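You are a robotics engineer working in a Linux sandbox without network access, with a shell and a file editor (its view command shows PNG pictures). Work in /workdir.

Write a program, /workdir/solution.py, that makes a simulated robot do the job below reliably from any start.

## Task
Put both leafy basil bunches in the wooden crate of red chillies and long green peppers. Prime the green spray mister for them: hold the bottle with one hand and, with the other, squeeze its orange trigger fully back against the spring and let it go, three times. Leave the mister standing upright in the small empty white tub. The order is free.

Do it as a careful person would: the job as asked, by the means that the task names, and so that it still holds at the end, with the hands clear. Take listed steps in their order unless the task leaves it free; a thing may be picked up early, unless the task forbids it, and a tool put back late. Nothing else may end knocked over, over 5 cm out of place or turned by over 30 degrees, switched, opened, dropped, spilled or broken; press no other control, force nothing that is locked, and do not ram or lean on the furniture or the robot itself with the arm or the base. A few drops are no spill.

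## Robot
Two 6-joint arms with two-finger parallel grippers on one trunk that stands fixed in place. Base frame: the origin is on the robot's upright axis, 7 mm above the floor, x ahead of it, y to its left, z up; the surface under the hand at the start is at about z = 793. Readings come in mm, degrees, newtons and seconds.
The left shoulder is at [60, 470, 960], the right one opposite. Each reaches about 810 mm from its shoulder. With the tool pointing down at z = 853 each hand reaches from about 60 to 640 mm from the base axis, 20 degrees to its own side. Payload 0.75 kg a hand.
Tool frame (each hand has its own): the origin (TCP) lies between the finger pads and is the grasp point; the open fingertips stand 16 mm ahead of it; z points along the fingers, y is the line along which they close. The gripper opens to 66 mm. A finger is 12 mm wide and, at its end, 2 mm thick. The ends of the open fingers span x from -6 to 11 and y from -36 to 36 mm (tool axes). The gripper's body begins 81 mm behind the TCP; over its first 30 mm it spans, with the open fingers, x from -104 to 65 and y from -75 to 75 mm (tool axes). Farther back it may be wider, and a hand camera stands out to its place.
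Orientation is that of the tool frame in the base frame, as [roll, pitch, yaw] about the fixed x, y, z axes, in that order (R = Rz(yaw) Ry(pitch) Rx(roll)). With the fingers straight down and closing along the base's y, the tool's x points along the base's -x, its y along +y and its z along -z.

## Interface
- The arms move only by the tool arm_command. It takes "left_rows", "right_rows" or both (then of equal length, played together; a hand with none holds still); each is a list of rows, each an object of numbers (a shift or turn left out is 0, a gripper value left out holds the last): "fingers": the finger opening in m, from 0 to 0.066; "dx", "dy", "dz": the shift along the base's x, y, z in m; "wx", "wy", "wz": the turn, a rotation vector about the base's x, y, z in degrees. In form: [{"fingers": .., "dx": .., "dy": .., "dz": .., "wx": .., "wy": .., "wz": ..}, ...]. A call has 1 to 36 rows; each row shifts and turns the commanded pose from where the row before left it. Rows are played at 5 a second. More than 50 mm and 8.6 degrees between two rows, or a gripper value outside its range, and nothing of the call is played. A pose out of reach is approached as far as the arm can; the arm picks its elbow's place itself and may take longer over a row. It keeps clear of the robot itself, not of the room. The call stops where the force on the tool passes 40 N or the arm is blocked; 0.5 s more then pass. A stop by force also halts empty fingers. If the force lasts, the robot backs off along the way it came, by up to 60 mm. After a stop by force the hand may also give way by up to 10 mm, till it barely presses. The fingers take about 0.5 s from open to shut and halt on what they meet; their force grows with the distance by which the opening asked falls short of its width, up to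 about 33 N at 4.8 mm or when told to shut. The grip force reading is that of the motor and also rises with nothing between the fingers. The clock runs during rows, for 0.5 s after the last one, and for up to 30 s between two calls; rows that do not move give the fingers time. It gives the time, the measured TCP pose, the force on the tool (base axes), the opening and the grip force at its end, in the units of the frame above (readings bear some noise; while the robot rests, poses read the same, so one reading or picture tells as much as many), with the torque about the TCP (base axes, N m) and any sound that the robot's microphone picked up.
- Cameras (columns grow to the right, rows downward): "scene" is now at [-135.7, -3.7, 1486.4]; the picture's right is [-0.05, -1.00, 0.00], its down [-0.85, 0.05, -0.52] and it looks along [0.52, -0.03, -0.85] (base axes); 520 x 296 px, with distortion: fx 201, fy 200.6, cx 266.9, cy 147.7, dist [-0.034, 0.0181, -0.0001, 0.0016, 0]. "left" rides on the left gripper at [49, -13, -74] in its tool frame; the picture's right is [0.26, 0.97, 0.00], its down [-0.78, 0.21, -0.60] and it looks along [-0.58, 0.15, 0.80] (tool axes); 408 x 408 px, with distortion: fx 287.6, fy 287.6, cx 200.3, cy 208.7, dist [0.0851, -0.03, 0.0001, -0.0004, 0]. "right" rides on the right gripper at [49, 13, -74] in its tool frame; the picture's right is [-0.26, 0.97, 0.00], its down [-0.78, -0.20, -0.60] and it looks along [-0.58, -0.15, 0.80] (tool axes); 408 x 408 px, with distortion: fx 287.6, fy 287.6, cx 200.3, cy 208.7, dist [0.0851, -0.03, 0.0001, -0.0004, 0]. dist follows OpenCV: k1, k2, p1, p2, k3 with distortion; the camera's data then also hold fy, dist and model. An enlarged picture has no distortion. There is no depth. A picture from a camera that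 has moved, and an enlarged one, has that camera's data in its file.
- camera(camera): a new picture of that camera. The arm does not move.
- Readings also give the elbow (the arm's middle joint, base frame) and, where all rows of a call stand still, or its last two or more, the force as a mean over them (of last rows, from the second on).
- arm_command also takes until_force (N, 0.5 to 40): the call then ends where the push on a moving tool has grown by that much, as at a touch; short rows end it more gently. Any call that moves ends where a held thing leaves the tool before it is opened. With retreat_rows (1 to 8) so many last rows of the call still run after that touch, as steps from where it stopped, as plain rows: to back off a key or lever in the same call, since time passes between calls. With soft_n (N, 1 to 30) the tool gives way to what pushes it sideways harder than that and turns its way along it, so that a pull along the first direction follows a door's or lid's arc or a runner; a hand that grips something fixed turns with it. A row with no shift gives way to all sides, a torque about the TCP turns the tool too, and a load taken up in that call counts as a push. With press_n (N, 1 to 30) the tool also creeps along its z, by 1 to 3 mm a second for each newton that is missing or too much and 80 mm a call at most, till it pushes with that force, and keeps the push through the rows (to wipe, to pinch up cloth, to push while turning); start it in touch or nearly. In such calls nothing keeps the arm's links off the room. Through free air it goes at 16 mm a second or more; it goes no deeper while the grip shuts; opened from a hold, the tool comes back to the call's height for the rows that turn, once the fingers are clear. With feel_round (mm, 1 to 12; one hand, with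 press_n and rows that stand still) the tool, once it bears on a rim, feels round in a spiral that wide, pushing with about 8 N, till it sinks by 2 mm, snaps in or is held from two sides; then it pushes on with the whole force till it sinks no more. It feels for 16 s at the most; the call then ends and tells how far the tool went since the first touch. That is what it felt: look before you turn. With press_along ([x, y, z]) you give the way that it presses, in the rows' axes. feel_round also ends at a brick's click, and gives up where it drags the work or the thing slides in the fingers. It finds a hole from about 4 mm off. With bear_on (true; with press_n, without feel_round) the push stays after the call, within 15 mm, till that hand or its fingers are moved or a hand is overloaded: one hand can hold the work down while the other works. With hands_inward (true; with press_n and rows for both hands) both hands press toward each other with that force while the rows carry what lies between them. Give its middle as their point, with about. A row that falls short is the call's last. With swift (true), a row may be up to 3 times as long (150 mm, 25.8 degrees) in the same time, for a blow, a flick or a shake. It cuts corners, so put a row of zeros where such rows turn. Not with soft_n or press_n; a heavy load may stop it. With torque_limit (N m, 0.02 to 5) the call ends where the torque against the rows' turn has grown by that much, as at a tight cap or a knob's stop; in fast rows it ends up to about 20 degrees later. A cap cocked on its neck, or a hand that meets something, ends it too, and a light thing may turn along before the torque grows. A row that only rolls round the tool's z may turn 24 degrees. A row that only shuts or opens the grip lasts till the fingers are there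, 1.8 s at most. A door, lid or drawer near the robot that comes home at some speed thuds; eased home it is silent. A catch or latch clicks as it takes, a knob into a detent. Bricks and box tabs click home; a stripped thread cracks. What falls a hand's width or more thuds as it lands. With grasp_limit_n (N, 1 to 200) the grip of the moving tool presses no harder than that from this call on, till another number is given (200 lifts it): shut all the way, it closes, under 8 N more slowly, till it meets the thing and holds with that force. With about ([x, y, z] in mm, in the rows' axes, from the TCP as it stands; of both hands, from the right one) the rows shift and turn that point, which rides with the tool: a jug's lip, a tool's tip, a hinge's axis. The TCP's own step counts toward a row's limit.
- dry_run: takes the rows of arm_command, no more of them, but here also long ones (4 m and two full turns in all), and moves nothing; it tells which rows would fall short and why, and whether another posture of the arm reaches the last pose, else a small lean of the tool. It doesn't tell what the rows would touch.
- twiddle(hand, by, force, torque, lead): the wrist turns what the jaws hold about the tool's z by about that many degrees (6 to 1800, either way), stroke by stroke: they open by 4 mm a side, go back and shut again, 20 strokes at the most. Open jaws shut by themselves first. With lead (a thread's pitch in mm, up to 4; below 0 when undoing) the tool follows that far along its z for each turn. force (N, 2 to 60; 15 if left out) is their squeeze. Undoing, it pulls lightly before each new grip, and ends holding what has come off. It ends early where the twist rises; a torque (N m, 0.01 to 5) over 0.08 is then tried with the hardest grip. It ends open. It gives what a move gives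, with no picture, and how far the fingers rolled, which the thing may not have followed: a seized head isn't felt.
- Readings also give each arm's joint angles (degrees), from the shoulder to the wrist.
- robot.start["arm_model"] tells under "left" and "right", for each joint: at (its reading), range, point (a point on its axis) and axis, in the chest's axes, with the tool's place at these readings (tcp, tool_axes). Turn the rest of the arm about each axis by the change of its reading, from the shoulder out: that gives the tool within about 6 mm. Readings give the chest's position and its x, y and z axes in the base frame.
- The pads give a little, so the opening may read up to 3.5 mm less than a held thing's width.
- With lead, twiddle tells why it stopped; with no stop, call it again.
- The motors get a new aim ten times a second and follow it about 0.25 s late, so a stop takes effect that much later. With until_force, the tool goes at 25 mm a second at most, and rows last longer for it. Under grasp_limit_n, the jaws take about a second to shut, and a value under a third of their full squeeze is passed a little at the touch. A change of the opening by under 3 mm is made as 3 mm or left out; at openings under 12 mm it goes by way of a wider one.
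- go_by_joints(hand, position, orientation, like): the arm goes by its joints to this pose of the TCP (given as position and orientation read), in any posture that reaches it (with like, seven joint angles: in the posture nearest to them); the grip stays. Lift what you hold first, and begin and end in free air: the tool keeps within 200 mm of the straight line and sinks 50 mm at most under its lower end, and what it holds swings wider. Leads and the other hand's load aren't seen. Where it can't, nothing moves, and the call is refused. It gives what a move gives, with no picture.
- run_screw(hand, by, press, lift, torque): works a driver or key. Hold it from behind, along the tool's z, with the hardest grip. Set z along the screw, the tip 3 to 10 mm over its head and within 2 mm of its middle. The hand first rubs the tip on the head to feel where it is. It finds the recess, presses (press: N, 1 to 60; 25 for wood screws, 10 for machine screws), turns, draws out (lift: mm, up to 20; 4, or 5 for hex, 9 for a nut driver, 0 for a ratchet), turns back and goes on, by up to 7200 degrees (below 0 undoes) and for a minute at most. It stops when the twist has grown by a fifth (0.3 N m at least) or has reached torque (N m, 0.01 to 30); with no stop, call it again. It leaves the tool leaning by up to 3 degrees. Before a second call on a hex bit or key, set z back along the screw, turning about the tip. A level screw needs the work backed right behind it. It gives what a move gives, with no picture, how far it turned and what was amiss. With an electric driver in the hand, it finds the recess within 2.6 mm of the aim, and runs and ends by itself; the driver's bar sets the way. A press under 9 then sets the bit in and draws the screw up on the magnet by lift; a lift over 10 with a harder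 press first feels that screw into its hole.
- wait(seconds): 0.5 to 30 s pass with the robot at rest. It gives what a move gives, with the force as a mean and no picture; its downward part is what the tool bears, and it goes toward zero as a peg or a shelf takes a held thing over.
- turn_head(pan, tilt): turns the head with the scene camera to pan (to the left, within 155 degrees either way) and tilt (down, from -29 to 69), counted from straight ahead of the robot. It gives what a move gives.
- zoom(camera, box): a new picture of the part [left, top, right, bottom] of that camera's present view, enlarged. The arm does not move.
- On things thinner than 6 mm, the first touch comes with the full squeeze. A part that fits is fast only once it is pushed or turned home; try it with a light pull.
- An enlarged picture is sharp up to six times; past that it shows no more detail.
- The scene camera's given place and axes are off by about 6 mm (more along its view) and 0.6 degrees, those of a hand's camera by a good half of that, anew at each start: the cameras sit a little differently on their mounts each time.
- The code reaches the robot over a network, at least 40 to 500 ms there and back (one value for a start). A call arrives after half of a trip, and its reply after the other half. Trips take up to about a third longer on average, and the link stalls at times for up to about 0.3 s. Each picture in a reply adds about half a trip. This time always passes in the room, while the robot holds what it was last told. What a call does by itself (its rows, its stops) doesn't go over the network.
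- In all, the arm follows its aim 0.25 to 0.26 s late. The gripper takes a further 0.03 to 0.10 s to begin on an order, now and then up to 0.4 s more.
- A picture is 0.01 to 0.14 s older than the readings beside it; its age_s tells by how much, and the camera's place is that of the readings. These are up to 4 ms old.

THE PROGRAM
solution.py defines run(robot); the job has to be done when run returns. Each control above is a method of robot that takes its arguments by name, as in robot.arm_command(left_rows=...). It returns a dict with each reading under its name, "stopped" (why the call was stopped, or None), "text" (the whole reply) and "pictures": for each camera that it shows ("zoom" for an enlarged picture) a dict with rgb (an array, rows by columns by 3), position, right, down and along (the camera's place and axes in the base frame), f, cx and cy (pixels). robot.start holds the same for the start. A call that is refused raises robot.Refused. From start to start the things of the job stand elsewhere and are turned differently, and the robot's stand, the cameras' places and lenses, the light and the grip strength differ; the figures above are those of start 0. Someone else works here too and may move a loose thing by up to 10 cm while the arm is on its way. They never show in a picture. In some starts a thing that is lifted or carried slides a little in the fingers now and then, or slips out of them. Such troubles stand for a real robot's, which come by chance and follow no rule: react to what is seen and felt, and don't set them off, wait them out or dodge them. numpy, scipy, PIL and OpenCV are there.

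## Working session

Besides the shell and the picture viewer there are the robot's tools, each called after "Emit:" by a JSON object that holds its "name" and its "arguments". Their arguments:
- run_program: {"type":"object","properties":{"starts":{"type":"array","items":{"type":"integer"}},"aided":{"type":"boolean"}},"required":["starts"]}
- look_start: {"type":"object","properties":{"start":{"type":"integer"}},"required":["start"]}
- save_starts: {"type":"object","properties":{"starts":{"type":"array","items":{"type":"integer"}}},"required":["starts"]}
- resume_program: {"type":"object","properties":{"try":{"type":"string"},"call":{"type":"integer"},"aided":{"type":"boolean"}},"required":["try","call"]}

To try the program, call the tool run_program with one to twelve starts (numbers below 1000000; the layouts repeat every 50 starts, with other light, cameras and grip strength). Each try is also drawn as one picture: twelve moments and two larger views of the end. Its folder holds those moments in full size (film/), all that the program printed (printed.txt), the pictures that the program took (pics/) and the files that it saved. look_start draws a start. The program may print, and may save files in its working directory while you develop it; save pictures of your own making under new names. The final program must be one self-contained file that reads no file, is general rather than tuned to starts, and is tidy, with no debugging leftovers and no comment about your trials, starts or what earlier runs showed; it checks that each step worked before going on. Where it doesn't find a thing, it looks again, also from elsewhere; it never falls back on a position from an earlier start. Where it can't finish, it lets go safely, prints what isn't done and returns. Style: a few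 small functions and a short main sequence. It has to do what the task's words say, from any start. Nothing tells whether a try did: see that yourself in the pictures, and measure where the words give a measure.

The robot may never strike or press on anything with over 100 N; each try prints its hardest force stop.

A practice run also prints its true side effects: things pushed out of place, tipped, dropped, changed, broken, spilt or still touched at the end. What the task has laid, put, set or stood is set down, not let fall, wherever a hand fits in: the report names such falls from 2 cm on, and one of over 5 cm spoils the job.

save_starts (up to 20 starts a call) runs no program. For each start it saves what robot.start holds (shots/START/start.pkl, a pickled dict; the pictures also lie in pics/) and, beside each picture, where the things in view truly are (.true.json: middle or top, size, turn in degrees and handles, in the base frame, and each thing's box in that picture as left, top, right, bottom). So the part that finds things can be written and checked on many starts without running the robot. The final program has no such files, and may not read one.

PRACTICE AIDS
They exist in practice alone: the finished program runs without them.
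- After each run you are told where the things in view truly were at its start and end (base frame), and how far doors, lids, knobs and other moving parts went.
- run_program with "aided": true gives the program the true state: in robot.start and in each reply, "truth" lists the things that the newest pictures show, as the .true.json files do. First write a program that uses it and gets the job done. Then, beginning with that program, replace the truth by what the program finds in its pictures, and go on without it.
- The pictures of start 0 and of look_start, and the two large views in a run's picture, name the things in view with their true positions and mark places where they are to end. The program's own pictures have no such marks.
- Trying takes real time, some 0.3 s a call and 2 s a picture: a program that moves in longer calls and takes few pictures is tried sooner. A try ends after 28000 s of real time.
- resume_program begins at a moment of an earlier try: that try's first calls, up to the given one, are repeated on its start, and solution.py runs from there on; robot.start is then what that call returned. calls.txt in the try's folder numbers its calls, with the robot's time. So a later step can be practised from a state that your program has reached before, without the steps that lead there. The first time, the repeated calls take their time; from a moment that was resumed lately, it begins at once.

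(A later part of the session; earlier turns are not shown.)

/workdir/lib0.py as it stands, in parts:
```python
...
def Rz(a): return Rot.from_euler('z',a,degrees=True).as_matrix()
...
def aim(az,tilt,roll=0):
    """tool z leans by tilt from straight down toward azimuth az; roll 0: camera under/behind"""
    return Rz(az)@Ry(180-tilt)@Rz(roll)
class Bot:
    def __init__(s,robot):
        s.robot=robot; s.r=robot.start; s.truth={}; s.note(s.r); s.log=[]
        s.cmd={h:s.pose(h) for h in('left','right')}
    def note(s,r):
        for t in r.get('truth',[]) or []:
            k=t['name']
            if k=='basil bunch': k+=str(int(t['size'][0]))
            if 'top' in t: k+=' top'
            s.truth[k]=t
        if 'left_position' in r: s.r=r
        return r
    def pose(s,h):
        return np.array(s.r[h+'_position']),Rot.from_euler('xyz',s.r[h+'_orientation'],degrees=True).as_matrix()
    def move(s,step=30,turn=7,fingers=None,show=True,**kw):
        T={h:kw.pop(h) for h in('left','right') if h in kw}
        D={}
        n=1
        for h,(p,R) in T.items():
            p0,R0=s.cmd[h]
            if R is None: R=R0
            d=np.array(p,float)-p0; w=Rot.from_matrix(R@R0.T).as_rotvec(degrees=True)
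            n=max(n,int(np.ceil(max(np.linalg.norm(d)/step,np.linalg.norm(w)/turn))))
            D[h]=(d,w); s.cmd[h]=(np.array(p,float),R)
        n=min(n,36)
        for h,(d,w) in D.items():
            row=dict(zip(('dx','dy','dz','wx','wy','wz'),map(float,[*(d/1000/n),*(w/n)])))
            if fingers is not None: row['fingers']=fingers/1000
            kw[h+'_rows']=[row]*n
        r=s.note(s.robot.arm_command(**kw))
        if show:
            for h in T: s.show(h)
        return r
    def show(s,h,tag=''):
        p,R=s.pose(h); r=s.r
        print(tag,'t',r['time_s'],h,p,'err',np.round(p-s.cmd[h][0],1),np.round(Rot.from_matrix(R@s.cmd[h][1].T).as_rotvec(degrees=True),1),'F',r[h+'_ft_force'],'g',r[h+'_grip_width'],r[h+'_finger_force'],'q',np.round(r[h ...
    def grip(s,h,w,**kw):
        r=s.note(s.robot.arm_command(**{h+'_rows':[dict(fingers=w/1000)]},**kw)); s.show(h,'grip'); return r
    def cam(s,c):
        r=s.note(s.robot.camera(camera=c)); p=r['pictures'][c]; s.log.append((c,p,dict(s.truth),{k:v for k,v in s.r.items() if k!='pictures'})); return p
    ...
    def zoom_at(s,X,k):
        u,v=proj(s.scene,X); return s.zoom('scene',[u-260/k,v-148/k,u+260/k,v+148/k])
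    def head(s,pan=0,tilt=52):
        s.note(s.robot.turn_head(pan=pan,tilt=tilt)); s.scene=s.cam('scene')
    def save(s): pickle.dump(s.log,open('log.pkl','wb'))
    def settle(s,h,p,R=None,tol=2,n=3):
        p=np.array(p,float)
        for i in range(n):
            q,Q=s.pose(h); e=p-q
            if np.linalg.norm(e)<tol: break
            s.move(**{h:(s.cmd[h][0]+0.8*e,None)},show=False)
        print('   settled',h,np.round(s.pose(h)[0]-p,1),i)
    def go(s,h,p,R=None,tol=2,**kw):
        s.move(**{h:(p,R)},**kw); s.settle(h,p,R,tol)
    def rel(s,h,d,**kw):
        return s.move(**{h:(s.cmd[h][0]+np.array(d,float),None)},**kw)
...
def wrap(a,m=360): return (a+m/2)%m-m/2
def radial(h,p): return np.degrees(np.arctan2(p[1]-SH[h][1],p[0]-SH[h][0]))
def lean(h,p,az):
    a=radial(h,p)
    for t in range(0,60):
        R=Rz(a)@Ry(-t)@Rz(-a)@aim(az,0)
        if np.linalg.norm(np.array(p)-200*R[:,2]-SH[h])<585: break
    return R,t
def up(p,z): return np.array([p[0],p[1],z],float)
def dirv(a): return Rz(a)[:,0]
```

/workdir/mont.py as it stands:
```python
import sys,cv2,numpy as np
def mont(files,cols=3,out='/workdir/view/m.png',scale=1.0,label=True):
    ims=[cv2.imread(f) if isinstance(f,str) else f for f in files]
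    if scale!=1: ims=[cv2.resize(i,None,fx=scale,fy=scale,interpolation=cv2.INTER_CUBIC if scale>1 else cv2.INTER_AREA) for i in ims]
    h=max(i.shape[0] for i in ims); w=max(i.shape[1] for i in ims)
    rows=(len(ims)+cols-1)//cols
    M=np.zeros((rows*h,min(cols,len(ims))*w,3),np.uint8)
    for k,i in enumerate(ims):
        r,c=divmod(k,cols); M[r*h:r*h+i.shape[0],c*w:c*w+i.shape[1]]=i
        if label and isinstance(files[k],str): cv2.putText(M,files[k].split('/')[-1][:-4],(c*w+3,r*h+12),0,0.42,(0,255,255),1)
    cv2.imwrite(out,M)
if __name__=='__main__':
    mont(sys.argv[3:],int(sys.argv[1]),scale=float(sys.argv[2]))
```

```bash
cd /workdir; head -44 runs/006_start9/printed.txt | sed "s/\.0\b//g; s/'//g" | cut -c1-170; python3 mont.py 6 0.63 $(ls runs/006_start9/pics/*left.png | sed -n '2,8p;11,18p') runs/006_start9/pics/*zoom*.png
```

```text
 t 3.2 left [ 333.   398.7 1144.8] err [ 3.  -1.3 -5.2] [-0.3  1.4  0. ] F [0.7, -1, -9.7] g 66 0.1 q [ 14 -12   0  86   0 107  14]  
 t 3.2 right [ 329.7 -479.5 1153.9] err [-0.3  0.5  3.9] [ 0.9  0.1 -0. ] F [-10.6, 0.3, -12.5] g 66 0 q [ -2 -14   0  87   0 108  -2]  
 t 8 left [341.7  88.3 996.8] err [-1.3  7.3 -0.2] [0.2 0.3 0.3] F [-11.3, 15.8, -4.9] g 66 0 q [54 24  0 69  0 88 51]  
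 t 9.7 left [343.2  86.  923.5] err [0.2 5.  6.5] [-0.5 -0.2  0.4] F [3, -2.8, 6.2] g 66 0.1 q [54 26  0 79  0 74 51]  
   settled left [-0.1 -0.6 -0.6] 2
 t 15.4 left [344.5  78.2 839.1] err [0.1 3.6 4.9] [-0.5 -0.2  0.3] F [2.2, -3.4, 6] g 66 0.1 q [54 34  0 84  0 62 51]  
  TRUE basil bunch113 {centre: [343, 81, 843], yaw: -3, tilt: 0, foot_top_z: [807, 879]}
grip t 17.8 left [344.1  77.9 836.5] err [-0.3  3.3  2.3] [-0.5 -0.2  0.2] F [4.8, -4.3, 5.7] g 47.6 4.2 q [54 34  0 84  0 62 51]  
  TRUE basil bunch113 {centre: [341, 74, 843], yaw: -3, tilt: 0, foot_top_z: [807, 880]}
 t 20.8 left [340.2  83.1 957.7] err [ -2.8   2.1 -19.3] [1.4 1.1 0.2] F [-1.1, 1.2, -9.6] g 47.6 4.2 q [54 26  0 72  0 83 51]  
  TRUE basil bunch113 {centre: [337, 80, 965], yaw: -3, tilt: 1, foot_top_z: [928, 1002]}
 t 24.5 left [446.4 240.7 964.5] err [ -2.1  -0.1 -12.5] [0.7 3.  0.1] F [12, -8.4, -1.8] g 47.6 4.1 q [ 30  21   0  79   1  82 -63]  
   settled left [0.1 0.9 1.3] 2
  TRUE basil bunch113 {centre: [446, 244, 985], yaw: -93, tilt: 3, foot_top_z: [947, 1024]}
 t 28.5 left [450.8 240.9 945.9] err [-0.6  1.7  4.7] [-0.2  1.4  0.3] F [3.1, -2.4, 6.2] g 47.6 4.3 q [ 30  22   0  82   1  77 -63]  
 t 29.6 left [450.4 241.2 936. ] err [-1.   2.   4.8] [-0.2  1.4  0.3] F [3, -1.6, 5.5] g 47.6 4 q [ 30  22   0  84   1  76 -63]  
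  TRUE basil bunch113 {centre: [448, 243, 943], yaw: -93, tilt: 2, foot_top_z: [905, 980]}
 t 31.1 left [450.6 241.  926.7] err [-0.8  1.8  5.5] [-0.2  1.4  0.3] F [2.2, -2.9, 5.5] g 47.6 3.7 q [ 30  22   0  85   1  74 -63]  
  TRUE basil bunch113 {centre: [448, 243, 933], yaw: -93, tilt: 2, foot_top_z: [896, 971]}
 t 32.6 left [450.  241.2 916.6] err [-1.4  2.   5.4] [-0.1  1.4  0.2] F [2.2, -1.5, 6.8] g 47.6 4.3 q [ 30  23   0  86   1  72 -63]  
  TRUE basil bunch113 {centre: [448, 243, 923], yaw: -93, tilt: 2, foot_top_z: [885, 961]}
 t 34.1 left [450.1 241.5 906.2] err [-1.3  2.3  5. ] [-0.1  1.4  0.3] F [3.2, -1, 5.7] g 47.6 4.8 q [ 30  24   0  87   1  71 -63]  
  TRUE basil bunch113 {centre: [448, 243, 913], yaw: -93, tilt: 2, foot_top_z: [875, 951]}
grip t 35.5 left [449.6 241.5 904.2] err [-1.8  2.3  3. ] [-0.2  1.3  0.3] F [4.2, -2.3, 5.6] g 65.6 0 q [ 30  24   0  87   1  70 -63]  
  TRUE basil bunch113 {centre: [457, 225, 887], yaw: -96, tilt: 8, foot_top_z: [846, 928]}
 t 38.2 left [ 450.3  240.6 1004.3] err [ -1.1   1.4 -16.9] [0.9 3.4 0. ] F [-1.9, 0.7, -9.3] g 65.6 0 q [ 30  21   0  71   1  91 -63]  
  TRUE basil bunch113 {centre: [456, 225, 886], yaw: -95, tilt: 8, foot_top_z: [843, 929]}
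 t 42 left [304.8 -33.8 995.7] err [-1.2  4.2 -1.3] [-0.5  0.1 -0.1] F [-12.7, 26.2, -9.6] g 65.6 0 q [64 37  0 47  0 86 56]  
 t 43.9 left [304.2 -33.8 914.5] err [-1.8  4.2 -2.5] [-0.2  0.1  0.2] F [-11.3, 25.9, -3.9] g 65.6 0 q [64 46  0 47  0 86 56]  
   settled left [ 0.   0.5 -0.9] 1
 t 47.8 left [306.3 -37.8 838.3] err [-1.1  3.6  1.3] [-0.3  0.   0.2] F [-0.2, -0.3, 4.1] g 65.6 0.1 q [64 51  0 52  0 77 56]  
  TRUE basil bunch112 {centre: [306, -38, 835], yaw: 172, tilt: 0, foot_top_z: [807, 864]}
grip t 50 left [306.7 -37.3 835.7] err [-0.7  4.1 -1.3] [-0.3 -0.2  0.2] F [3.6, -8, 4.7] g 51.2 4.2 q [64 51  0 52  0 77 56]  
  TRUE basil bunch112 {centre: [306, -38, 835], yaw: 172, tilt: 0, foot_top_z: [807, 864]}
 t 53.2 left [305.1 -34.8 949.4] err [ -0.9   3.2 -27.6] [2.2 1.2 0.1] F [-0.7, 2.8, -8.4] g 51.2 4 q [64 43  0 45  0 88 56]  
  TRUE basil bunch112 {centre: [305, -35, 950], yaw: 172, tilt: 4, foot_top_z: [918, 982]}
 t 57 left [341.  159.8 968.5] err [-17.6 -85.7  -8.5] [-0.9  2.4 25.9] F [5.7, -5.6, 3.8] g 27.2 0 q [ 47  14   0  90   3  77 -21] stopped in row 10 (left hand): the hel
   settled left [ 0.3 -0.7  0.5] 2
  TRUE basil bunch112 {centre: [348, 145, 834], yaw: 139, tilt: 75, foot_top_z: [791, 876]}
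 t 62.3 left [357.  247.2 939.3] err [-17.2 -86.5  -0.7] [-1.7  2.1 26.1] F [2.7, -1.8, 7.2] g 0 18.8 q [ 35   6   0 106   3  68 -33]  
 t 63.4 left [356.7 247.7 928.5] err [-17.5 -86.   -1.5] [-1.7  2.1 25.9] F [1.2, -1.8, 7] g 0 19 q [ 35   7   0 107   3  66 -33]  
  TRUE basil bunch112 {centre: [348, 145, 834], yaw: 139, tilt: 75, foot_top_z: [791, 876]}
 t 64.9 left [357.  247.4 920. ] err [-17.2 -86.3   0. ] [-1.7  2.1 26. ] F [2.5, -1.3, 5.6] g 0 18.5 q [ 35   8   0 108   3  65 -33]  
  TRUE basil bunch112 {centre: [348, 145, 834], yaw: 139, tilt: 75, foot_top_z: [791, 876]}
```

View /workdir/view/m.png

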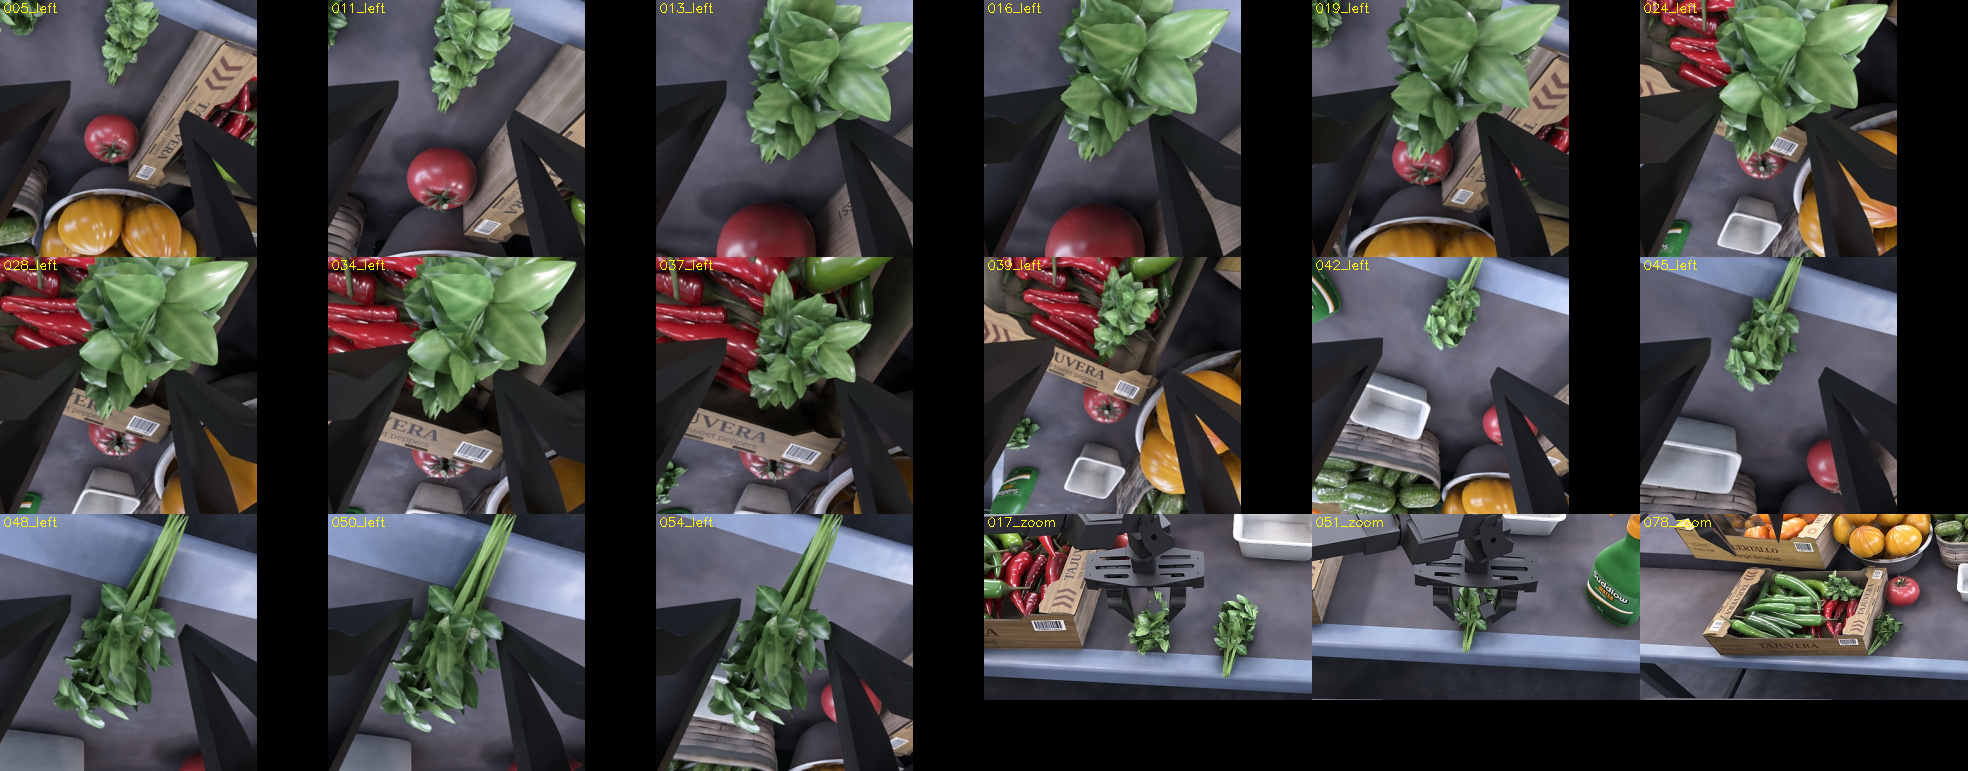

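```bash
cd /workdir; python3 - <<'E'
s=open('lib0.py').read()
s=s.replace("""        r=s.note(s.robot.arm_command(**kw))
""","""        r=s.note(s.robot.arm_command(**kw))
        for h in T: s.jl.append((h,s.cmd[h],r[h+'_joint angles'],s.pose(h),r['stopped'],r[h+'_ft_force']))
        if r['stopped']:
            print('STOP',r['stopped'])
            for h in T: s.cmd[h]=s.pose(h)
""").replace("s.log=[]","s.log=[]; s.jl=[]").replace("pickle.dump(s.log,open('log.pkl','wb'))","pickle.dump(s.log,open('log.pkl','wb')); pickle.dump(s.jl,open('jl.pkl','wb'))")
s=s.replace("tol=2,n=3","tol=2,n=8").replace("0.8*e","e")
open('lib0.py','w').write(s)
E
cat > exp1.py <<'E'
def tr(b,k): 
    t=b.truth[k]; print('  TRUE',k,{a:t[a] for a in t if a in('centre','yaw','tilt','now','foot_top_z')})
def mister(b):
    t=b.truth['water mister']; nu=t['yaw']+180
    return up(np.array(t['centre'])-10*dirv(nu),t['foot_top_z'][0]),nu
def run(robot):
    b=Bot(robot)
    try: job(b)
    finally: b.save()
def job(b):
    M='water mister'
    b.move(left=([330,400,1150],None),right=([330,-480,1150],None))
    b.head(0,50)
    z0=b.truth['water mister']['foot_top_z'][0]
    cr=b.truth['chilli crate']; cy=wrap(cr['yaw']+90,180)
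    for i,k in enumerate(['basil bunch113','basil bunch112']):
        t=b.truth[k]; c=np.array(t['centre']); h='left'
        az=radial(h,c)+wrap(t['yaw']-radial(h,c),180)
        p=up(c,z0+190); b.move(left=(p,lean(h,p,az)[0]),show=False); b.cam(h)
        t=b.truth[k]; c=np.array(t['centre'])
        p=up(c,z0+110); b.go(h,p,lean(h,p,az)[0],show=False)
        p=up(c,z0+28); b.move(left=(b.cmd[h][0]-[0,0,82],lean(h,p,az)[0]),step=10)
        b.grip(h,0,grasp_limit_n=9)
        p=up(c,z0+170); b.move(left=(p,lean(h,p,az)[0]),step=20,show=False)
        g=np.array(cr['centre'])+Rz(cy)@[45-90*i,-85,0]
        b.move(left=(up(g,z0+170),aim(cy-90,0)),show=False)
        b.move(left=(up(g,z0+78),aim(cy-90,0)),step=10); b.cam(h); tr(b,k)
        b.grip(h,66)
        b.rel(h,[0,0,120],step=15,show=False); b.cam(h); tr(b,k)
    b.move(left=([330,300,1150],aim(0,0)))
    h='right'; b.cam('scene')
    c,nu=mister(b)
    P=np.array([cr['centre'][0]-70,-70,z0])
    opts=[(max(abs(wrap(nu+f-radial(h,c))),abs(wrap(90+f-radial(h,P)))),f) for f in(0,180)]
    f=min(opts)[1]
    a0=radial(h,c)+wrap(nu+f-radial(h,c)); a1=radial(h,P)+wrap(90+f-radial(h,P))
    p=up(c,z0+300); b.move(right=((p+b.cmd[h][0])/2,aim(a0/2,0)));b.move(right=(p,aim(a0,0))); b.cam(h)
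    c,nu=mister(b)
    b.go(h,up(c,z0+260)); b.cam(h)
    b.rel(h,[0,0,-50],step=10); b.settle(h,up(c,z0+208)); b.cam(h); tr(b,M)
    b.grip(h,0,grasp_limit_n=200); b.cam(h); tr(b,M)
    b.go(h,up(c,z0+208+20),step=10,tol=6); b.cam(h); tr(b,M)
    b.move(right=(b.cmd[h][0]+(P-c)*[1,.3,0],aim((a0+a1)/2,0)),step=15)
    b.move(right=(up(P,b.cmd[h][0][2]),aim(a1,0)),step=15); b.cam(h); tr(b,M)
    b.go(h,up(P,z0+207),step=5); b.cam(h); tr(b,M)
    b.grip(h,66); b.rel(h,[0,0,80],step=15); b.cam(h); tr(b,M)
    b.move(right=([P[0],-250,z0+300],aim(a1,0)))
    r=b.note(b.robot.go_by_joints(hand=h,position=[P[0],-170,z0+200],orientation=list(Rot.from_matrix(aim(90,75,180)).as_euler('xyz',degrees=True))))
    b.cmd[h]=(np.array([P[0],-170,z0+200]),aim(90,75,180)); b.show(h); b.cam(h); b.cam('scene')
    c,nu=mister(b)
    b.go(h,up(c-70*dirv(nu),z0+112),aim(nu,73,180)); b.cam(h)
    b.go(h,up(c-2*dirv(nu),z0+112),step=10); b.cam(h); tr(b,M)
    b.grip(h,0,grasp_limit_n=20); b.cam(h); b.zoom_at(up(c,z0+130),3); tr(b,M)
    h='left'
    p=[P[0]-60,30,z0+260]
    r=b.note(b.robot.go_by_joints(hand=h,position=p,orientation=list(Rot.from_matrix(aim(-35,70,180)).as_euler('xyz',degrees=True))))
    b.cmd[h]=(np.array(p),aim(-35,70,180)); b.show(h); b.cam(h); b.cam('scene')
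    c,nu=mister(b)
    def at(th,back):
        a=nu-90-th; front=47*np.cos(np.radians(th))+7*np.sin(np.radians(th))
        R=aim(a,70,180)
        return up(c+dirv(a+90)*(front-16)/2,z0+170)-back*R[:,2],R
    b.go(h,*at(40,80)); b.cam(h)
    b.go(h,*at(40,30),step=10); b.cam(h)
    b.go(h,*at(40,5),step=5); b.cam(h); b.zoom_at(up(c,z0+160),5)
    b.go(h,*at(15,5),step=5,turn=3); b.cam(h); b.zoom_at(up(c,z0+160),5)
    for i in range(3):
        b.grip(h,0,grasp_limit_n=200); b.cam(h); tr(b,M); tr(b,M+' trigger')
        if i==0: b.zoom_at(up(c,z0+160),5)
        b.grip(h,66); b.cam(h); tr(b,M+' trigger')
    b.move(left=at(40,5),turn=3); b.move(left=at(40,100),step=10); b.rel(h,[0,100,100])
    h='right'
    t=b.truth['small serving tub top']; g=np.array(t['top']); a=45+wrap(t['yaw']-45,180)
    b.rel(h,[0,0,95],step=10); b.cam(h); tr(b,M)
    b.go(h,up(g,z0+112+80),aim(a,73,180),step=15,turn=4,tol=4); b.cam(h); b.zoom_at(up(g,z0+100),3);tr(b,M)
    b.go(h,up(g,z0+114),step=8,tol=4); b.cam(h); tr(b,M)
    b.grip(h,66); b.rel(h,-70*aim(a,73)[:,2],step=10); b.rel(h,[0,0,100]);b.zoom_at(up(g,z0+100),3);tr(b,M)
E
cat lib0.py exp1.py > solution.py
```

```text
(no output)
```

Emit:
{"name": "run_program", "arguments": {"starts": [10], "aided": true}}

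```text
start 10: the program ran to its end; ended at 167 s after 162 calls; force stops 4, the hardest at 41 N; side effects: none; picture: runs/007_start10/film.png
truly, at the start (base frame, mm): basil bunch middle [383.0, 81.0, 831.0], turned -7.0 degrees; chilli crate middle [464.0, 322.0, 835.0], turned -97.0 degrees; basil bunch middle [383.0, -76.0, 823.0], turned 68.0 degrees; water mister middle [403.0, -199.0, 907.0], turned -14.0 degrees; water mister trigger middle [373.0, -192.0, 975.0], turned to -0.0 degrees (shut 0.0, open 20.0); small serving tub top [506.0, -85.0, 797.0], turned -97.0 degrees; red chilli middle [377.0, 262.0, 807.0], turned 101.0 degrees; red chilli middle [434.0, 246.0, 806.0], turned 176.0 degrees; red chilli middle [455.0, 216.0, 823.0], turned 179.0 degrees; pink beef tomato middle [519.0, 93.0, 831.0], turned -88.0 degrees; red chilli middle [460.0, 254.0, 823.0], turned -176.0 degrees; red chilli middle [492.0, 243.0, 809.0], turned 161.0 degrees; red chilli middle [514.0, 229.0, 844.0], turned -157.0 degrees; long green pepper middle [430.0, 345.0, 846.0], turned 78.0 degrees; small serving tub middle [506.0, -85.0, 822.0], turned -97.0 degrees; yellow oxheart tomato middle [602.0, 177.0, 933.0], turned -85.0 degrees
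truly, at the end (base frame, mm): basil bunch middle [382.0, 87.0, 831.0], turned -7.0 degrees; chilli crate middle [463.0, 318.0, 835.0], turned -96.0 degrees; basil bunch middle [411.0, 251.0, 859.0], turned 99.0 degrees; water mister middle [486.0, -58.0, 910.0], turned -100.0 degrees; water mister trigger middle [491.0, -27.0, 978.0], turned to -0.0 degrees (shut 0.0, open 20.0); small serving tub middle [498.0, -79.0, 822.0], turned -99.0 degrees; pickling cucumber middle [639.0, -121.0, 943.0], turned 87.0 degrees; pickling cucumber middle [639.0, -121.0, 899.0], turned 115.0 degrees; pickling cucumber middle [634.0, -91.0, 895.0], turned 83.0 degrees; pickling cucumber middle [649.0, -199.0, 924.0], turned -71.0 degrees; pickling cucumber middle [641.0, -209.0, 896.0], turned -87.0 degrees; pickling cucumber middle [637.0, -162.0, 860.0], turned -163.0 degrees; pickling cucumber middle [646.0, -62.0, 886.0], turned 132.0 degrees; pickling cucumber middle [670.0, -167.0, 891.0], turned -82.0 degrees; pickling cucumber middle [676.0, -192.0, 933.0], turned 108.0 degrees; pickling cucumber middle [684.0, -110.0, 947.0], turned 107.0 degrees
truly, parts that move: water mister trigger turns from 0 (shut) to 20 (open) degrees: -0 at the start, -0 to 20 on the way, -0 at the end
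  1.2   2.3 -30.8] [3.3 1.8 0.2] F [-1.2, 9.1, -6.3] g 65.3 0.0 q [ 76  53   0  47 -70  81 -86]  
  TRUE water mister trigger {'centre': [376.0, -42.0, 982.0], 'now': -0.0}
grip t 136.4 left [380.7 -58.7 965.5] err [ -1.3  -0.3 -30.6] [2.6 1.8 0. ] F [0.0, 0.5, -0.1] g 52.0 30.6 q [ 76  53   0  47 -70  81 -85]  ['heard: click']
  TRUE water mister {'centre': [384.0, -58.0, 911.0], 'yaw': -66.0, 'tilt': 7, 'foot_top_z': [793.0, 1030.0]}
  TRUE water mister trigger {'centre': [375.0, -45.0, 981.0], 'now': 20.0}
grip t 137.5 left [381.8 -57.1 965.5] err [ -0.2   1.3 -30.6] [3.3 1.7 0.1] F [0.6, 0.8, -5.7] g 65.6 0.0 q [ 76  53   0  47 -70  81 -86]  
  TRUE water mister trigger {'centre': [375.0, -43.0, 983.0], 'now': -0.0}
 t 139.9 left [389.9 -54.7 935.4] err [ -2.2   0.5 -30.3] [2.7 1.3 0.5] F [5.2, -19.8, -6.4] g 66.0 0.1 q [ 72  39   0  81 -85  50 -72]  
 t 142.5 left [307.2 -28.2 974.2] err [  0.   -0.6 -24. ] [2.6 0.7 0.1] F [5.6, -16.1, -5.4] g 66.0 0.0 q [ 81  27   0  93 -83  58 -69]  
 t 144.0 left [ 305.3   67.5 1082.5] err [ -1.9  -4.9 -15.7] [1.8 0.6 0.2] F [1.8, -14.3, -0.4] g 66.0 0.0 q [ 79   2   0 108 -77  58 -81]  
 t 146.6 right [411.3 -86.5 985.9] err [ -1.   -1.2 -35.9] [-2.7  3.2  0.1] F [0.7, 3.0, -14.6] g 47.3 18.0 q [ 28  23   0 100  84  63  66]  
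  TRUE water mister {'centre': [393.0, -59.0, 987.0], 'yaw': -68.0, 'tilt': 5, 'foot_top_z': [870.0, 1103.0]}
 t 148.7 right [500.1 -88.5 966.8] err [ -5.9  -3.5 -19.2] [-2.   1.1  0.8] F [-15.5, -7.8, -2.4] g 47.3 16.7 q [25 31  0 90 88 54 66]  
   settled right [-1.3  0.5 -2. ] 6
  TRUE water mister {'centre': [492.0, -54.0, 985.0], 'yaw': -82.0, 'tilt': 4, 'foot_top_z': [869.0, 1101.0]}
 t 157.2 right [506.4 -85.2 913.4] err [ 0.4 -0.2  5.4] [ 0.8  1.  -0.3] F [-7.7, -4.8, 11.9] g 46.2 17.6 q [25 38  0 91 97 55 54]  
   settled right [ 2.3 -1.1  2.9] 6
  TRUE water mister {'centre': [492.0, -51.0, 912.0], 'yaw': -85.0, 'tilt': 3, 'foot_top_z': [797.0, 1027.0]}
grip t 163.1 right [497.2 -85.8 879.1] err [ 2.2 -1.4 -2. ] [ 0.   0.3 -0.4] F [4.7, 0.2, 6.0] g 66.0 0.3 q [ 25  41   0  93 100  55  48]  
 t 165.1 right [ 485.6 -150.   879. ] err [ -1.2   0.8 -22.6] [-0.8  2.5 -0.3] F [13.9, 5.7, -8.8] g 66.0 0.0 q [ 18  36   0 102  96  60  46]  
 t 166.4 right [ 485.  -150.9  974.8] err [ -1.8  -0.1 -26.8] [-0.9  2.9 -0. ] F [-1.3, 0.8, -7.6] g 66.0 0.0 q [ 18  24   0 100  88  60  63]  
  TRUE water mister {'centre': [486.0, -58.0, 910.0], 'yaw': -100.0, 'tilt': 0, 'foot_top_z': [798.0, 1023.0]}
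```

```bash
cd /workdir; cat > pp.sh <<'E'
sed "s/\.0\b//g; s/'//g; s/  */ /g; s/foot_top_z/z/; s/water mister/M/; s/the commanded pose is now the measured one/RESET/" $1
E
sh pp.sh runs/007_start10/printed.txt | head -92| cut -c1-200; ls runs/007_start10/pics/*.png | xargs -n1 basename | tr '\n' ' '
```

```text
 t 3.4 left [ 333.9 398.5 1147.2] err [ 3.9 -1.5 -2.8] [-0.2 1.2 0. ] F [1.5, -0.2, -7.7] g 66 0.2 q [ 15 -11 0 86 0 108 15] 
 t 3.4 right [ 330.7 -478.5 1153.5] err [0.7 1.5 3.5] [ 1.1 0.1 -0. ] F [-8.4, 1.5, -10.4] g 66 0 q [ -2 -14 0 87 0 108 -2] 
 settled left [0.2 0.4 0.2] 1
 t 12.4 left [380.8 83. 820.5] err [-1.2 3. 6.3] [-0.7 -0.1 -0. ] F [1, -0.9, 4.4] g 66 0.1 q [50 39 0 79 0 62 43] 
grip t 14.2 left [380.6 83.6 818.2] err [-1.4 3.6 4. ] [-0.7 -0.1 -0. ] F [-6, 8.9, 3.8] g 49.6 5.6 q [50 39 0 79 0 62 43] 
STOP stopped in row 6 (left hand): the held thing left the tool; RESET
 t 22.2 left [499.2 230.4 881.5] err [ 0.9 -1.7 9.5] [-0.7 1.6 0.3] F [2.9, -1.3, 5.2] g 0.3 0.1 q [ 28 34 0 74 1 73 -69] 
 TRUE basil bunch113 {centre: [382, 87, 831], yaw: -7, tilt: 0, z: [794, 867]}
grip t 23.9 left [499.4 230.8 881.5] err [ 1.1 -1.3 9.5] [-0.6 1.5 0.3] F [2.9, -0.5, 0.5] g 65.6 0 q [ 28 34 0 74 1 73 -69] 
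 TRUE basil bunch113 {centre: [382, 87, 831], yaw: -7, tilt: 0, z: [794, 867]}
 settled left [-1.3 0.5 1.3] 4
 t 35.9 left [380.7 -75.4 830.4] err [-0.8 1.3 5.3] [ 0.2 1.9 -0.4] F [-7.4, 11.2, 3.6] g 65.6 0.1 q [ 59 58 0 42 2 66 -54] 
grip t 37.3 left [380.8 -75.2 829.4] err [-0.7 1.5 4.3] [ 0.2 1.9 -0.6] F [-14.3, 22.1, 1.8] g 54.7 7.1 q [ 59 58 0 42 2 66 -54] 
 t 45.2 left [411.3 244.2 881.8] err [2.3 1.1 9.8] [-0.4 1.5 0.4] F [0.4, 1.7, 4.2] g 51 5.5 q [ 32 20 0 98 1 63 -65] 
 TRUE basil bunch112 {centre: [411, 243, 873], yaw: 91, tilt: 47, z: [808, 938]}
grip t 46.7 left [411.4 244.3 881.8] err [2.4 1.2 9.8] [-0.4 1.5 0.4] F [-3.9, 2.8, -1.1] g 66 0.1 q [ 32 20 0 98 1 63 -65] 
 TRUE basil bunch112 {centre: [411, 251, 859], yaw: 99, tilt: 52, z: [792, 925]}
 t 52.4 left [ 336.4 295.5 1146.8] err [ 6.4 -4.5 -3.2] [ 0.1 0.9 -0.3] F [1.6, -0.2, -7.8] g 66 0.1 q [ 32 -3 0 77 0 107 32] 
 t 55.4 right [ 368.2 -342.5 1126.3] err [-3.2 -1.8 4.3] [ 0.5 1.6 -0.5] F [-11.5, -5.4, -7.8] g 66 0.1 q [ 22 -3 0 81 1 104 -60] 
 t 58.4 right [ 411.9 -202.6 1097.7] err [-0.8 -1.2 3.7] [-1.3 1.5 -0.4] F [-16.1, -12.4, -11.8] g 66 0 q [ 37 20 0 56 0 107 -128] 
 t 59.5 right [ 414.8 -200. 1047.5] err [ 2.1 1.4 -6.5] [-2.3 2.8 -0.2] F [16.6, 13.2, 7.1] g 66 0 q [ 37 20 0 65 0 98 -128] 
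 settled right [-0.6 -0.6 0.3] 2
 t 62.7 right [ 411. -202.5 1007.8] err [ 0.3 0.3 -8.3] [-2.3 2.8 -0.2] F [15.6, 13.2, 4.1] g 66 0 q [ 37 19 0 74 0 90 -128] 
 settled right [-0.2 -0.2 0.6] 2
 TRUE M {centre: [403, -199, 907], yaw: -14, tilt: 0, z: [794, 1019]}
grip t 65.5 right [ 412.5 -201.6 1002.2] err [-0. -0.1 -4.4] [-2. 2.4 -0.1] F [6.3, 5.6, 2] g 25.5 31.2 q [ 37 19 0 75 0 89 -129] 
 TRUE M {centre: [403, -198, 907], yaw: -14, tilt: 0, z: [794, 1019]}
 t 66.5 right [ 411.6 -202.4 1012.7] err [-1.1 -1. -9.3] [-2.3 2.8 -0.1] F [-8.7, -7.6, -12.6] g 23.8 31.1 q [ 37 19 0 73 0 91 -129] 
 settled right [-0.8 -0.6 0. ] 1
 TRUE M {centre: [404, -205, 926], yaw: -8, tilt: 4, z: [811, 1041]}
 t 69.2 right [ 393.4 -164. 1033. ] err [-1.7 -3. 1.7] [-0.8 1.9 0.3] F [-10.6, -12.1, -4.6] g 23.8 30.9 q [ 42 20 0 68 1 94 -86] 
 t 71.2 right [ 394.7 -72.7 1032.3] err [ 0.7 -2.7 1. ] [-0.1 1.5 0.3] F [-17.1, -21.9, -10.4] g 23.8 30.6 q [ 50 38 0 38 1 105 -40] 
 TRUE M {centre: [395, -101, 909], yaw: -85, tilt: 11, z: [789, 1030]}
 t 73.2 right [ 391.9 -66.9 1030.7] err [-2.1 3.1 29.7] [ 2.9 -0.6 0.3] F [11.2, 17.5, 32.3] g 23.8 31.3 q [ 50 34 0 45 1 98 -40] 
STOP stopped in row 1 (right hand): the force on the tool passed its limit at 41 N (the readings are from after the stop); RESET
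STOP stopped in row 1 (right hand): the force on the tool passed its limit at 40 N (the readings are from after the stop); RESET
STOP stopped in row 1 (right hand): the force on the tool passed its limit at 40 N (the readings are from after the stop); RESET
STOP stopped in row 1 (right hand): the force on the tool passed its limit at 40 N (the readings are from after the stop); RESET
 settled right [ 0.1 1.2 22.7] 7
 TRUE M {centre: [403, -75, 908], yaw: -84, tilt: 3, z: [793, 1022]}
grip t 81.3 right [ 393.3 -69.4 1009.6] err [-0.7 0.6 8.6] [ 0.7 -0.6 0.2] F [0.7, 0.7, 6.1] g 66 0.1 q [ 50 19 0 76 1 65 -41] 
 t 83.1 right [ 392.7 -70.3 1084.2] err [-1.3 -0.3 3.2] [ 0.2 -0.2 0.4] F [-12.9, -14.4, -10.1] g 66 0.1 q [ 50 20 0 61 1 80 -41] 
 TRUE M {centre: [409, -76, 907], yaw: -84, tilt: 0, z: [794, 1019]}
 t 85.2 right [ 398.6 -242.8 1090.9] err [ 4.6 7.2 -3.1] [0.1 0.6 0. ] F [14.9, 10.7, 6.5] g 66 0.2 q [ 34 10 0 71 0 99 -56] 
 t 87.7 right [ 392.2 -168.9 991.7] err [-1.8 1.1 -2.3] [-0.4 -0.2 0.7] F [2.4, 0.4, 4.4] g 66 0 q [ 18 13 0 118 89 67 52] 
 t 89.2 right [ 415.4 -156.7 901.1] err [-2. -1.1 -4.9] [-0.7 0.7 -0.4] F [-11.1, -3.6, 4.3] g 66 0.1 q [ 18 30 0 110 88 69 43] 
 settled right [-0.4 0.4 0.4] 5
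 t 95.4 right [410.2 -92.4 901.9] err [-0.1 -4.5 -4.1] [-0.5 0.3 -0.1] F [-9.7, -6.3, 5.1] g 66 0.1 q [ 27 32 0 105 93 63 46] 
 settled right [ 0.5 0.1 -1.8] 7
 TRUE M {centre: [394, -58, 907], yaw: -64, tilt: 0, z: [794, 1019]}
grip t 103 right [411.4 -88.2 905.1] err [ -0.9 -2.9 -21.7] [-1.3 2. -0.1] F [12.5, 5.5, -1] g 47.6 18.6 q [ 27 32 0 103 92 63 49] 
 TRUE M {centre: [389, -59, 907], yaw: -68, tilt: 0, z: [794, 1019]}
 t 105.8 left [ 335.7 31.5 1052.4] err [ 1.7 1.5 -1.6] [-0.3 0.6 0.6] F [0.2, 0, 5] g 66 0 q [ 70 5 0 111 -93 33 -72] 
 t 107.1 left [324.7 -30.4 984.3] err [-0.3 3. -7.1] [ 1.1 0.4 -0.4] F [-3, 13.9, 0.1] g 66 0 q [ 79 27 0 92 -84 55 -69] 
 settled left [ 0.3 -0.1 -2.3] 7
 t 115.4 left [367.3 -43.7 968. ] err [-2.4 4.2 -6.3] [1.2 0.4 0.3] F [-5.1, 16.8, 2.8] g 66 0.5 q [ 74 33 0 86 -85 52 -71] 
 settled left [ 1.8 -0.3 -0.9] 3
 t 119.7 left [387.9 -52.8 957.2] err [-4.2 2.4 -8.5] [1.2 0.5 0.1] F [-6.1, 14.9, 2.7] g 66 0 q [ 72 36 0 82 -85 50 -72] 
 settled left [ 0.4 -0.6 -0.4] 1
 t 123 left [388.7 -49.6 958.8] err [ 2.5 3.8 -6.9] [0.9 0.4 0.1] F [-3.1, 25.6, 2] g 66 0.6 q [ 75 51 0 53 -72 78 -80] 
 settled left [-1.6 -2. -1.4] 7
grip t 130.8 left [382.9 -56.9 965.1] err [ 0.9 1.5 -31. ] [3.1 1.9 0.1] F [0.1, 10.5, -1.5] g 51.7 30.9 q [ 76 53 0 47 -70 81 -86] [heard: click]
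 TRUE M {centre: [385, -59, 910], yaw: -67, tilt: 5, z: [794, 1027]}
 TRUE M trigger {centre: [376, -43, 980], now: 20}
grip t 132.2 left [383.9 -54.7 965.1] err [ 1.9 3.7 -31. ] [3.7 2. 0.4] F [0, 11.7, -7.2] g 65.3 0 q [ 76 53 0 47 -70 81 -86] 
 TRUE M trigger {centre: [376, -41, 982], now: -0}
grip t 133.8 left [382.2 -58. 965. ] err [ 0.2 0.4 -31.1] [ 2.7 1.9 -0. ] F [2.4, -7.8, -1.1] g 51.7 30 q [ 76 53 0 47 -70 81 -86] [heard: click]
 TRUE M {centre: [385, -58, 911], yaw: -67, tilt: 6, z: [793, 1029]}
 TRUE M trigger {centre: [375, -45, 981], now: 20}
grip t 134.8 left [383.2 -56.1 965.3] err [ 1.2 2.3 -30.8] [3.3 1.8 0.2] F [-1.2, 9.1, -6.3] g 65.3 0 q [ 76 53 0 47 -70 81 -86] 
 TRUE M trigger {centre: [376, -42, 982], now: -0}
grip t 136.4 left [380.7 -58.7 965.5] err [ -1.3 -0.3 -30.6] [2.6 1.8 0. ] F [0, 0.5, -0.1] g 52 30.6 q [ 76 53 0 47 -70 81 -85] [heard: click]
 TRUE M {centre: [384, -58, 911], yaw: -66, tilt: 7, z: [793, 1030]}
 TRUE M trigger {centre: [375, -45, 981], now: 20}
grip t 137.5 left [381.8 -57.1 965.5] err [ -0.2 1.3 -30.6] [3.3 1.7 0.1] F [0.6, 0.8, -5.7] g 65.6 0 q [ 76 53 0 47 -70 81 -86] 
 TRUE M trigger {centre: [375, -43, 983], now: -0}
 t 139.9 left [389.9 -54.7 935.4] err [ -2.2 0.5 -30.3] [2.7 1.3 0.5] F [5.2, -19.8, -6.4] g 66 0.1 q [ 72 39 0 81 -85 50 -72] 
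 t 142.5 left [307.2 -28.2 974.2] err [ 0. -0.6 -24. ] [2.6 0.7 0.1] F [5.6, -16.1, -5.4] g 66 0 q [ 81 27 0 93 -83 58 -69] 
 t 144 left [ 305.3 67.5 1082.5] err [ -1.9 -4.9 -15.7] [1.8 0.6 0.2] F [1.8, -14.3, -0.4] g 66 0 q [ 79 2 0 108 -77 58 -81] 
 t 146.6 right [411.3 -86.5 985.9] err [ -1. -1.2 -35.9] [-2.7 3.2 0.1] F [0.7, 3, -14.6] g 47.3 18 q [ 28 23 0 100 84 63 66] 
 TRUE M {centre: [393, -59, 987], yaw: -68, tilt: 5, z: [870, 1103]}
 t 148.7 right [500.1 -88.5 966.8] err [ -5.9 -3.5 -19.2] [-2. 1.1 0.8] F [-15.5, -7.8, -2.4] g 47.3 16.7 q [25 31 0 90 88 54 66] 
 settled right [-1.3 0.5 -2. ] 6
 TRUE M {centre: [492, -54, 985], yaw: -82, tilt: 4, z: [869, 1101]}
 t 157.2 right [506.4 -85.2 913.4] err [ 0.4 -0.2 5.4] [ 0.8 1. -0.3] F [-7.7, -4.8, 11.9] g 46.2 17.6 q [25 38 0 91 97 55 54] 
 settled right [ 2.3 -1.1 2.9] 6
 TRUE M {centre: [492, -51, 912], yaw: -85, tilt: 3, z: [797, 1027]}
grip t 163.1 right [497.2 -85.8 879.1] err [ 2.2 -1.4 -2. ] [ 0. 0.3 -0.4] F [4.7, 0.2, 6] g 66 0.3 q [ 25 41 0 93 100 55 48] 
 t 165.1 right [ 485.6 -150. 879. ] err [ -1.2 0.8 -22.6] [-0.8 2.5 -0.3] F [13.9, 5.7, -8.8] g 66 0 q [ 18 36 0 102 96 60 46] 
 t 166.4 right [ 485. -150.9 974.8] err [ -1.8 -0.1 -26.8] [-0.9 2.9 -0. ] F [-1.3, 0.8, -7.6] g 66 0 q [ 18 24 0 100 88 60 63] 
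 TRUE M {centre: [486, -58, 910], yaw: -100, tilt: 0, z: [798, 1023]}
000_left.png 000_right.png 000_scene.png 003_scene.png 005_left.png 016_left.png 019_left.png 022_left.png 035_left.png 039_left.png 041_scene.png 045_right.png 049_right.png 054_right.png 056_right.png 059_right.png 063_right.png 075_right.png 078_right.png 082_right.png 083_scene.png 091_right.png 102_right.png 104_right.png 105_zoom.png 108_left.png 109_scene.png 120_left.png 126_left.png 129_left.png 130_zoom.png 141_left.png 142_zoom.png 144_left.png 145_zoom.png 148_left.png 150_left.png 152_left.png 154_left.png 156_left.png 162_right.png 171_right.png 172_zoom.png 181_right.png 186_zoom.png 
```

```bash
cd /workdir/runs/007_start10/pics; python3 /workdir/mont.py 4 0.75 045_right.png 049_right.png 056_right.png 063_right.png 082_right.png 091_right.png 104_right.png 105_zoom.png 120_left.png 126_left.png 129_left.png 130_zoom.png 141_left.png 144_left.png 145_zoom.png 171_right.png
```

```text
(no output)
```

View /workdir/view/m.png

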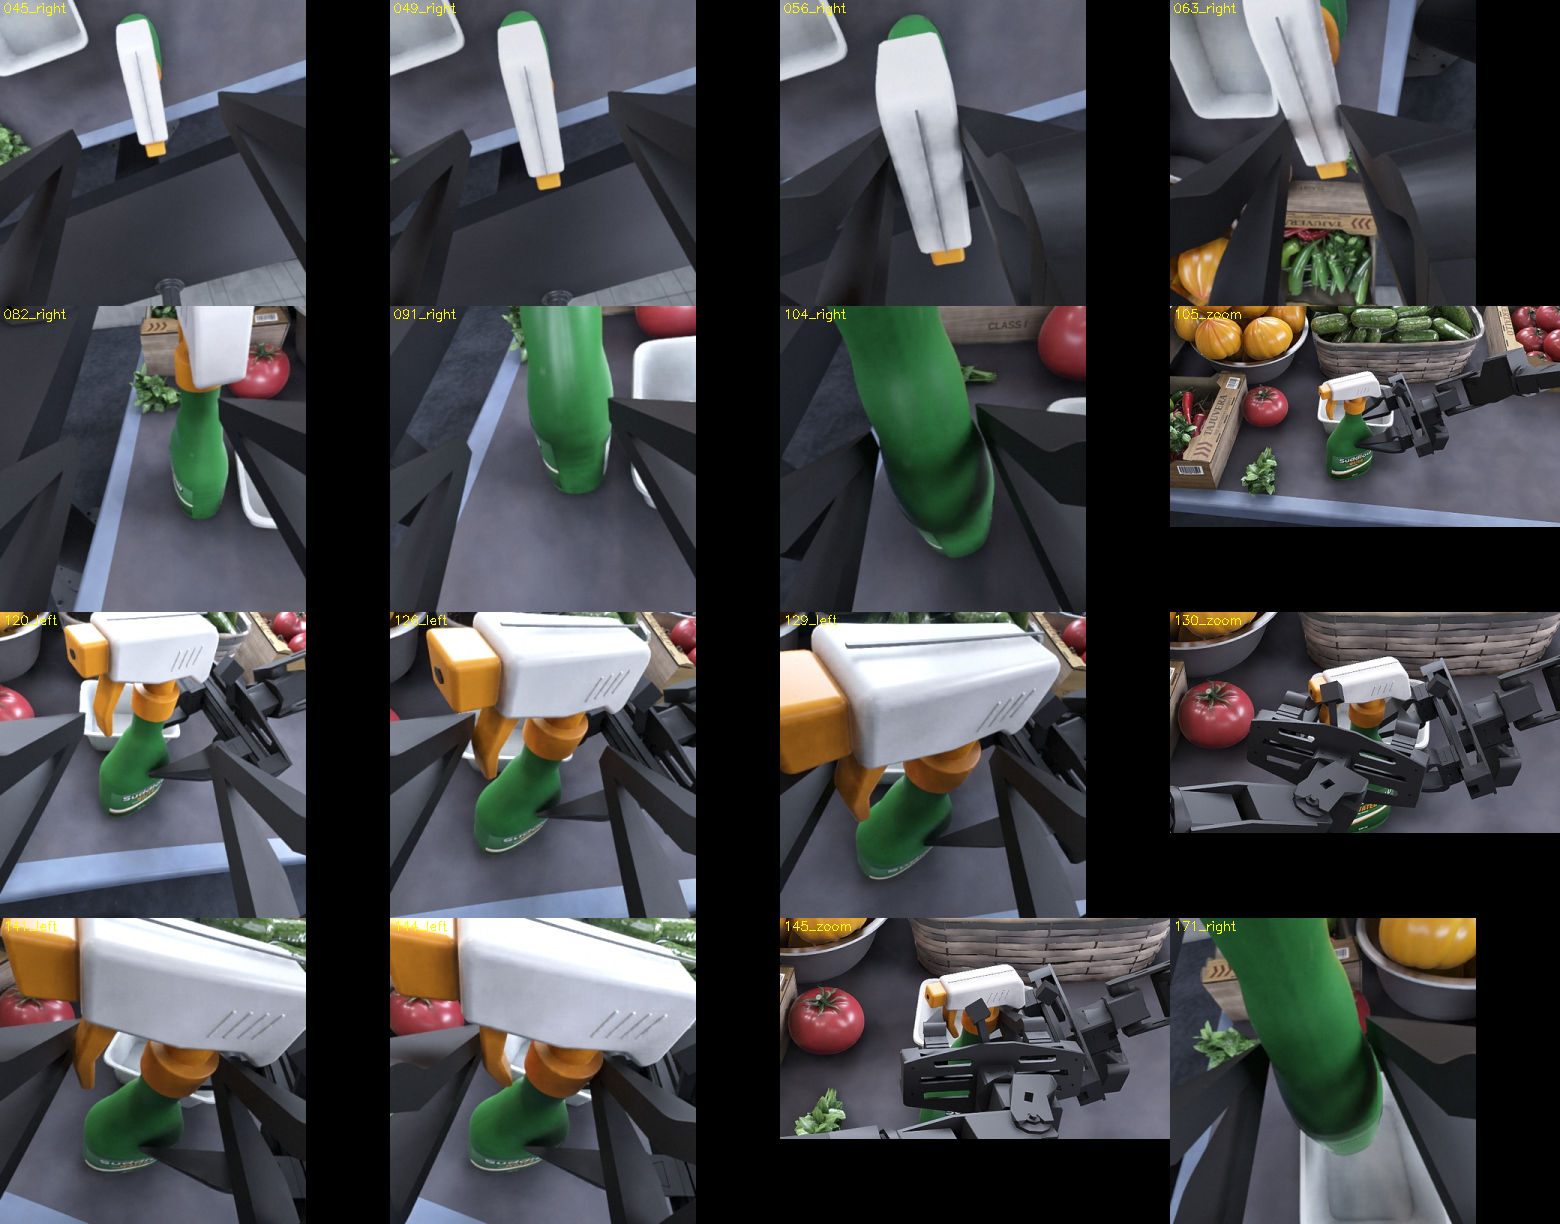

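```bash
cd /workdir; cat > exp2.py <<'E'
def run(robot):
    b=Bot(robot)
    try: job(b)
    finally: b.save()
def st(b,k,h,z0):
    t=b.truth[k]; p,R=b.pose(h)
    return '[w %.1f f %.1f rel %s tilt %d up %d]'%(b.r[h+'_grip_width'],b.r[h+'_finger_force'],np.round(R.T@(np.array(t['centre'])-p)).astype(int),t['tilt'],t['centre'][2]-z0)
def job(b):
    z0=b.truth['water mister']['foot_top_z'][0]; h='left'
    b.move(left=([330,100,1050],None),right=([330,-480,1150],None),show=False)
    for i,k in enumerate(['basil bunch113','basil bunch112']):
      for f,dz,du in [(5,28,0),(5,20,0),(10,28,0),(10,36,0),(15,28,0)]:
        t=b.truth[k]; c=np.array(t['centre'])+du*dirv(t['yaw'])
        az=radial(h,c)+wrap(t['yaw']-radial(h,c),180)
        p=up(c,z0+100); R=lean(h,p,az)[0]; b.move(left=(p,R),show=False)
        e=p-b.pose(h)[0]
        b.move(left=(up(c+e,z0+dz-5),R),step=12,show=False)
        b.note(b.robot.arm_command(left_rows=[dict(fingers=0),{},{}],grasp_limit_n=f)); zz=b.pose(h)[0][2]-z0; w0=b.r['left_grip_width']
        b.rel(h,[0,0,60],step=15,show=False); b.cam(h); s1=st(b,k,h,z0)
        b.rel(h,[0,0,50],step=15,show=False); b.rel(h,[0,0,-70],step=15,show=False); b.cam(h); s2=st(b,k,h,z0)
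        b.rel(h,[0,0,-40],step=15,show=False)
        b.note(b.robot.arm_command(left_rows=[dict(fingers=.066)]));b.rel(h,[0,0,110],show=False); b.cam(h)
        print(k[-3:],f,dz,'z %.0f w %.1f'%(zz,w0),s1,s2,'dyaw',round(wrap(t['yaw']-az)))
E
cat lib0.py exp2.py > solution.py
```

```text
(no output)
```

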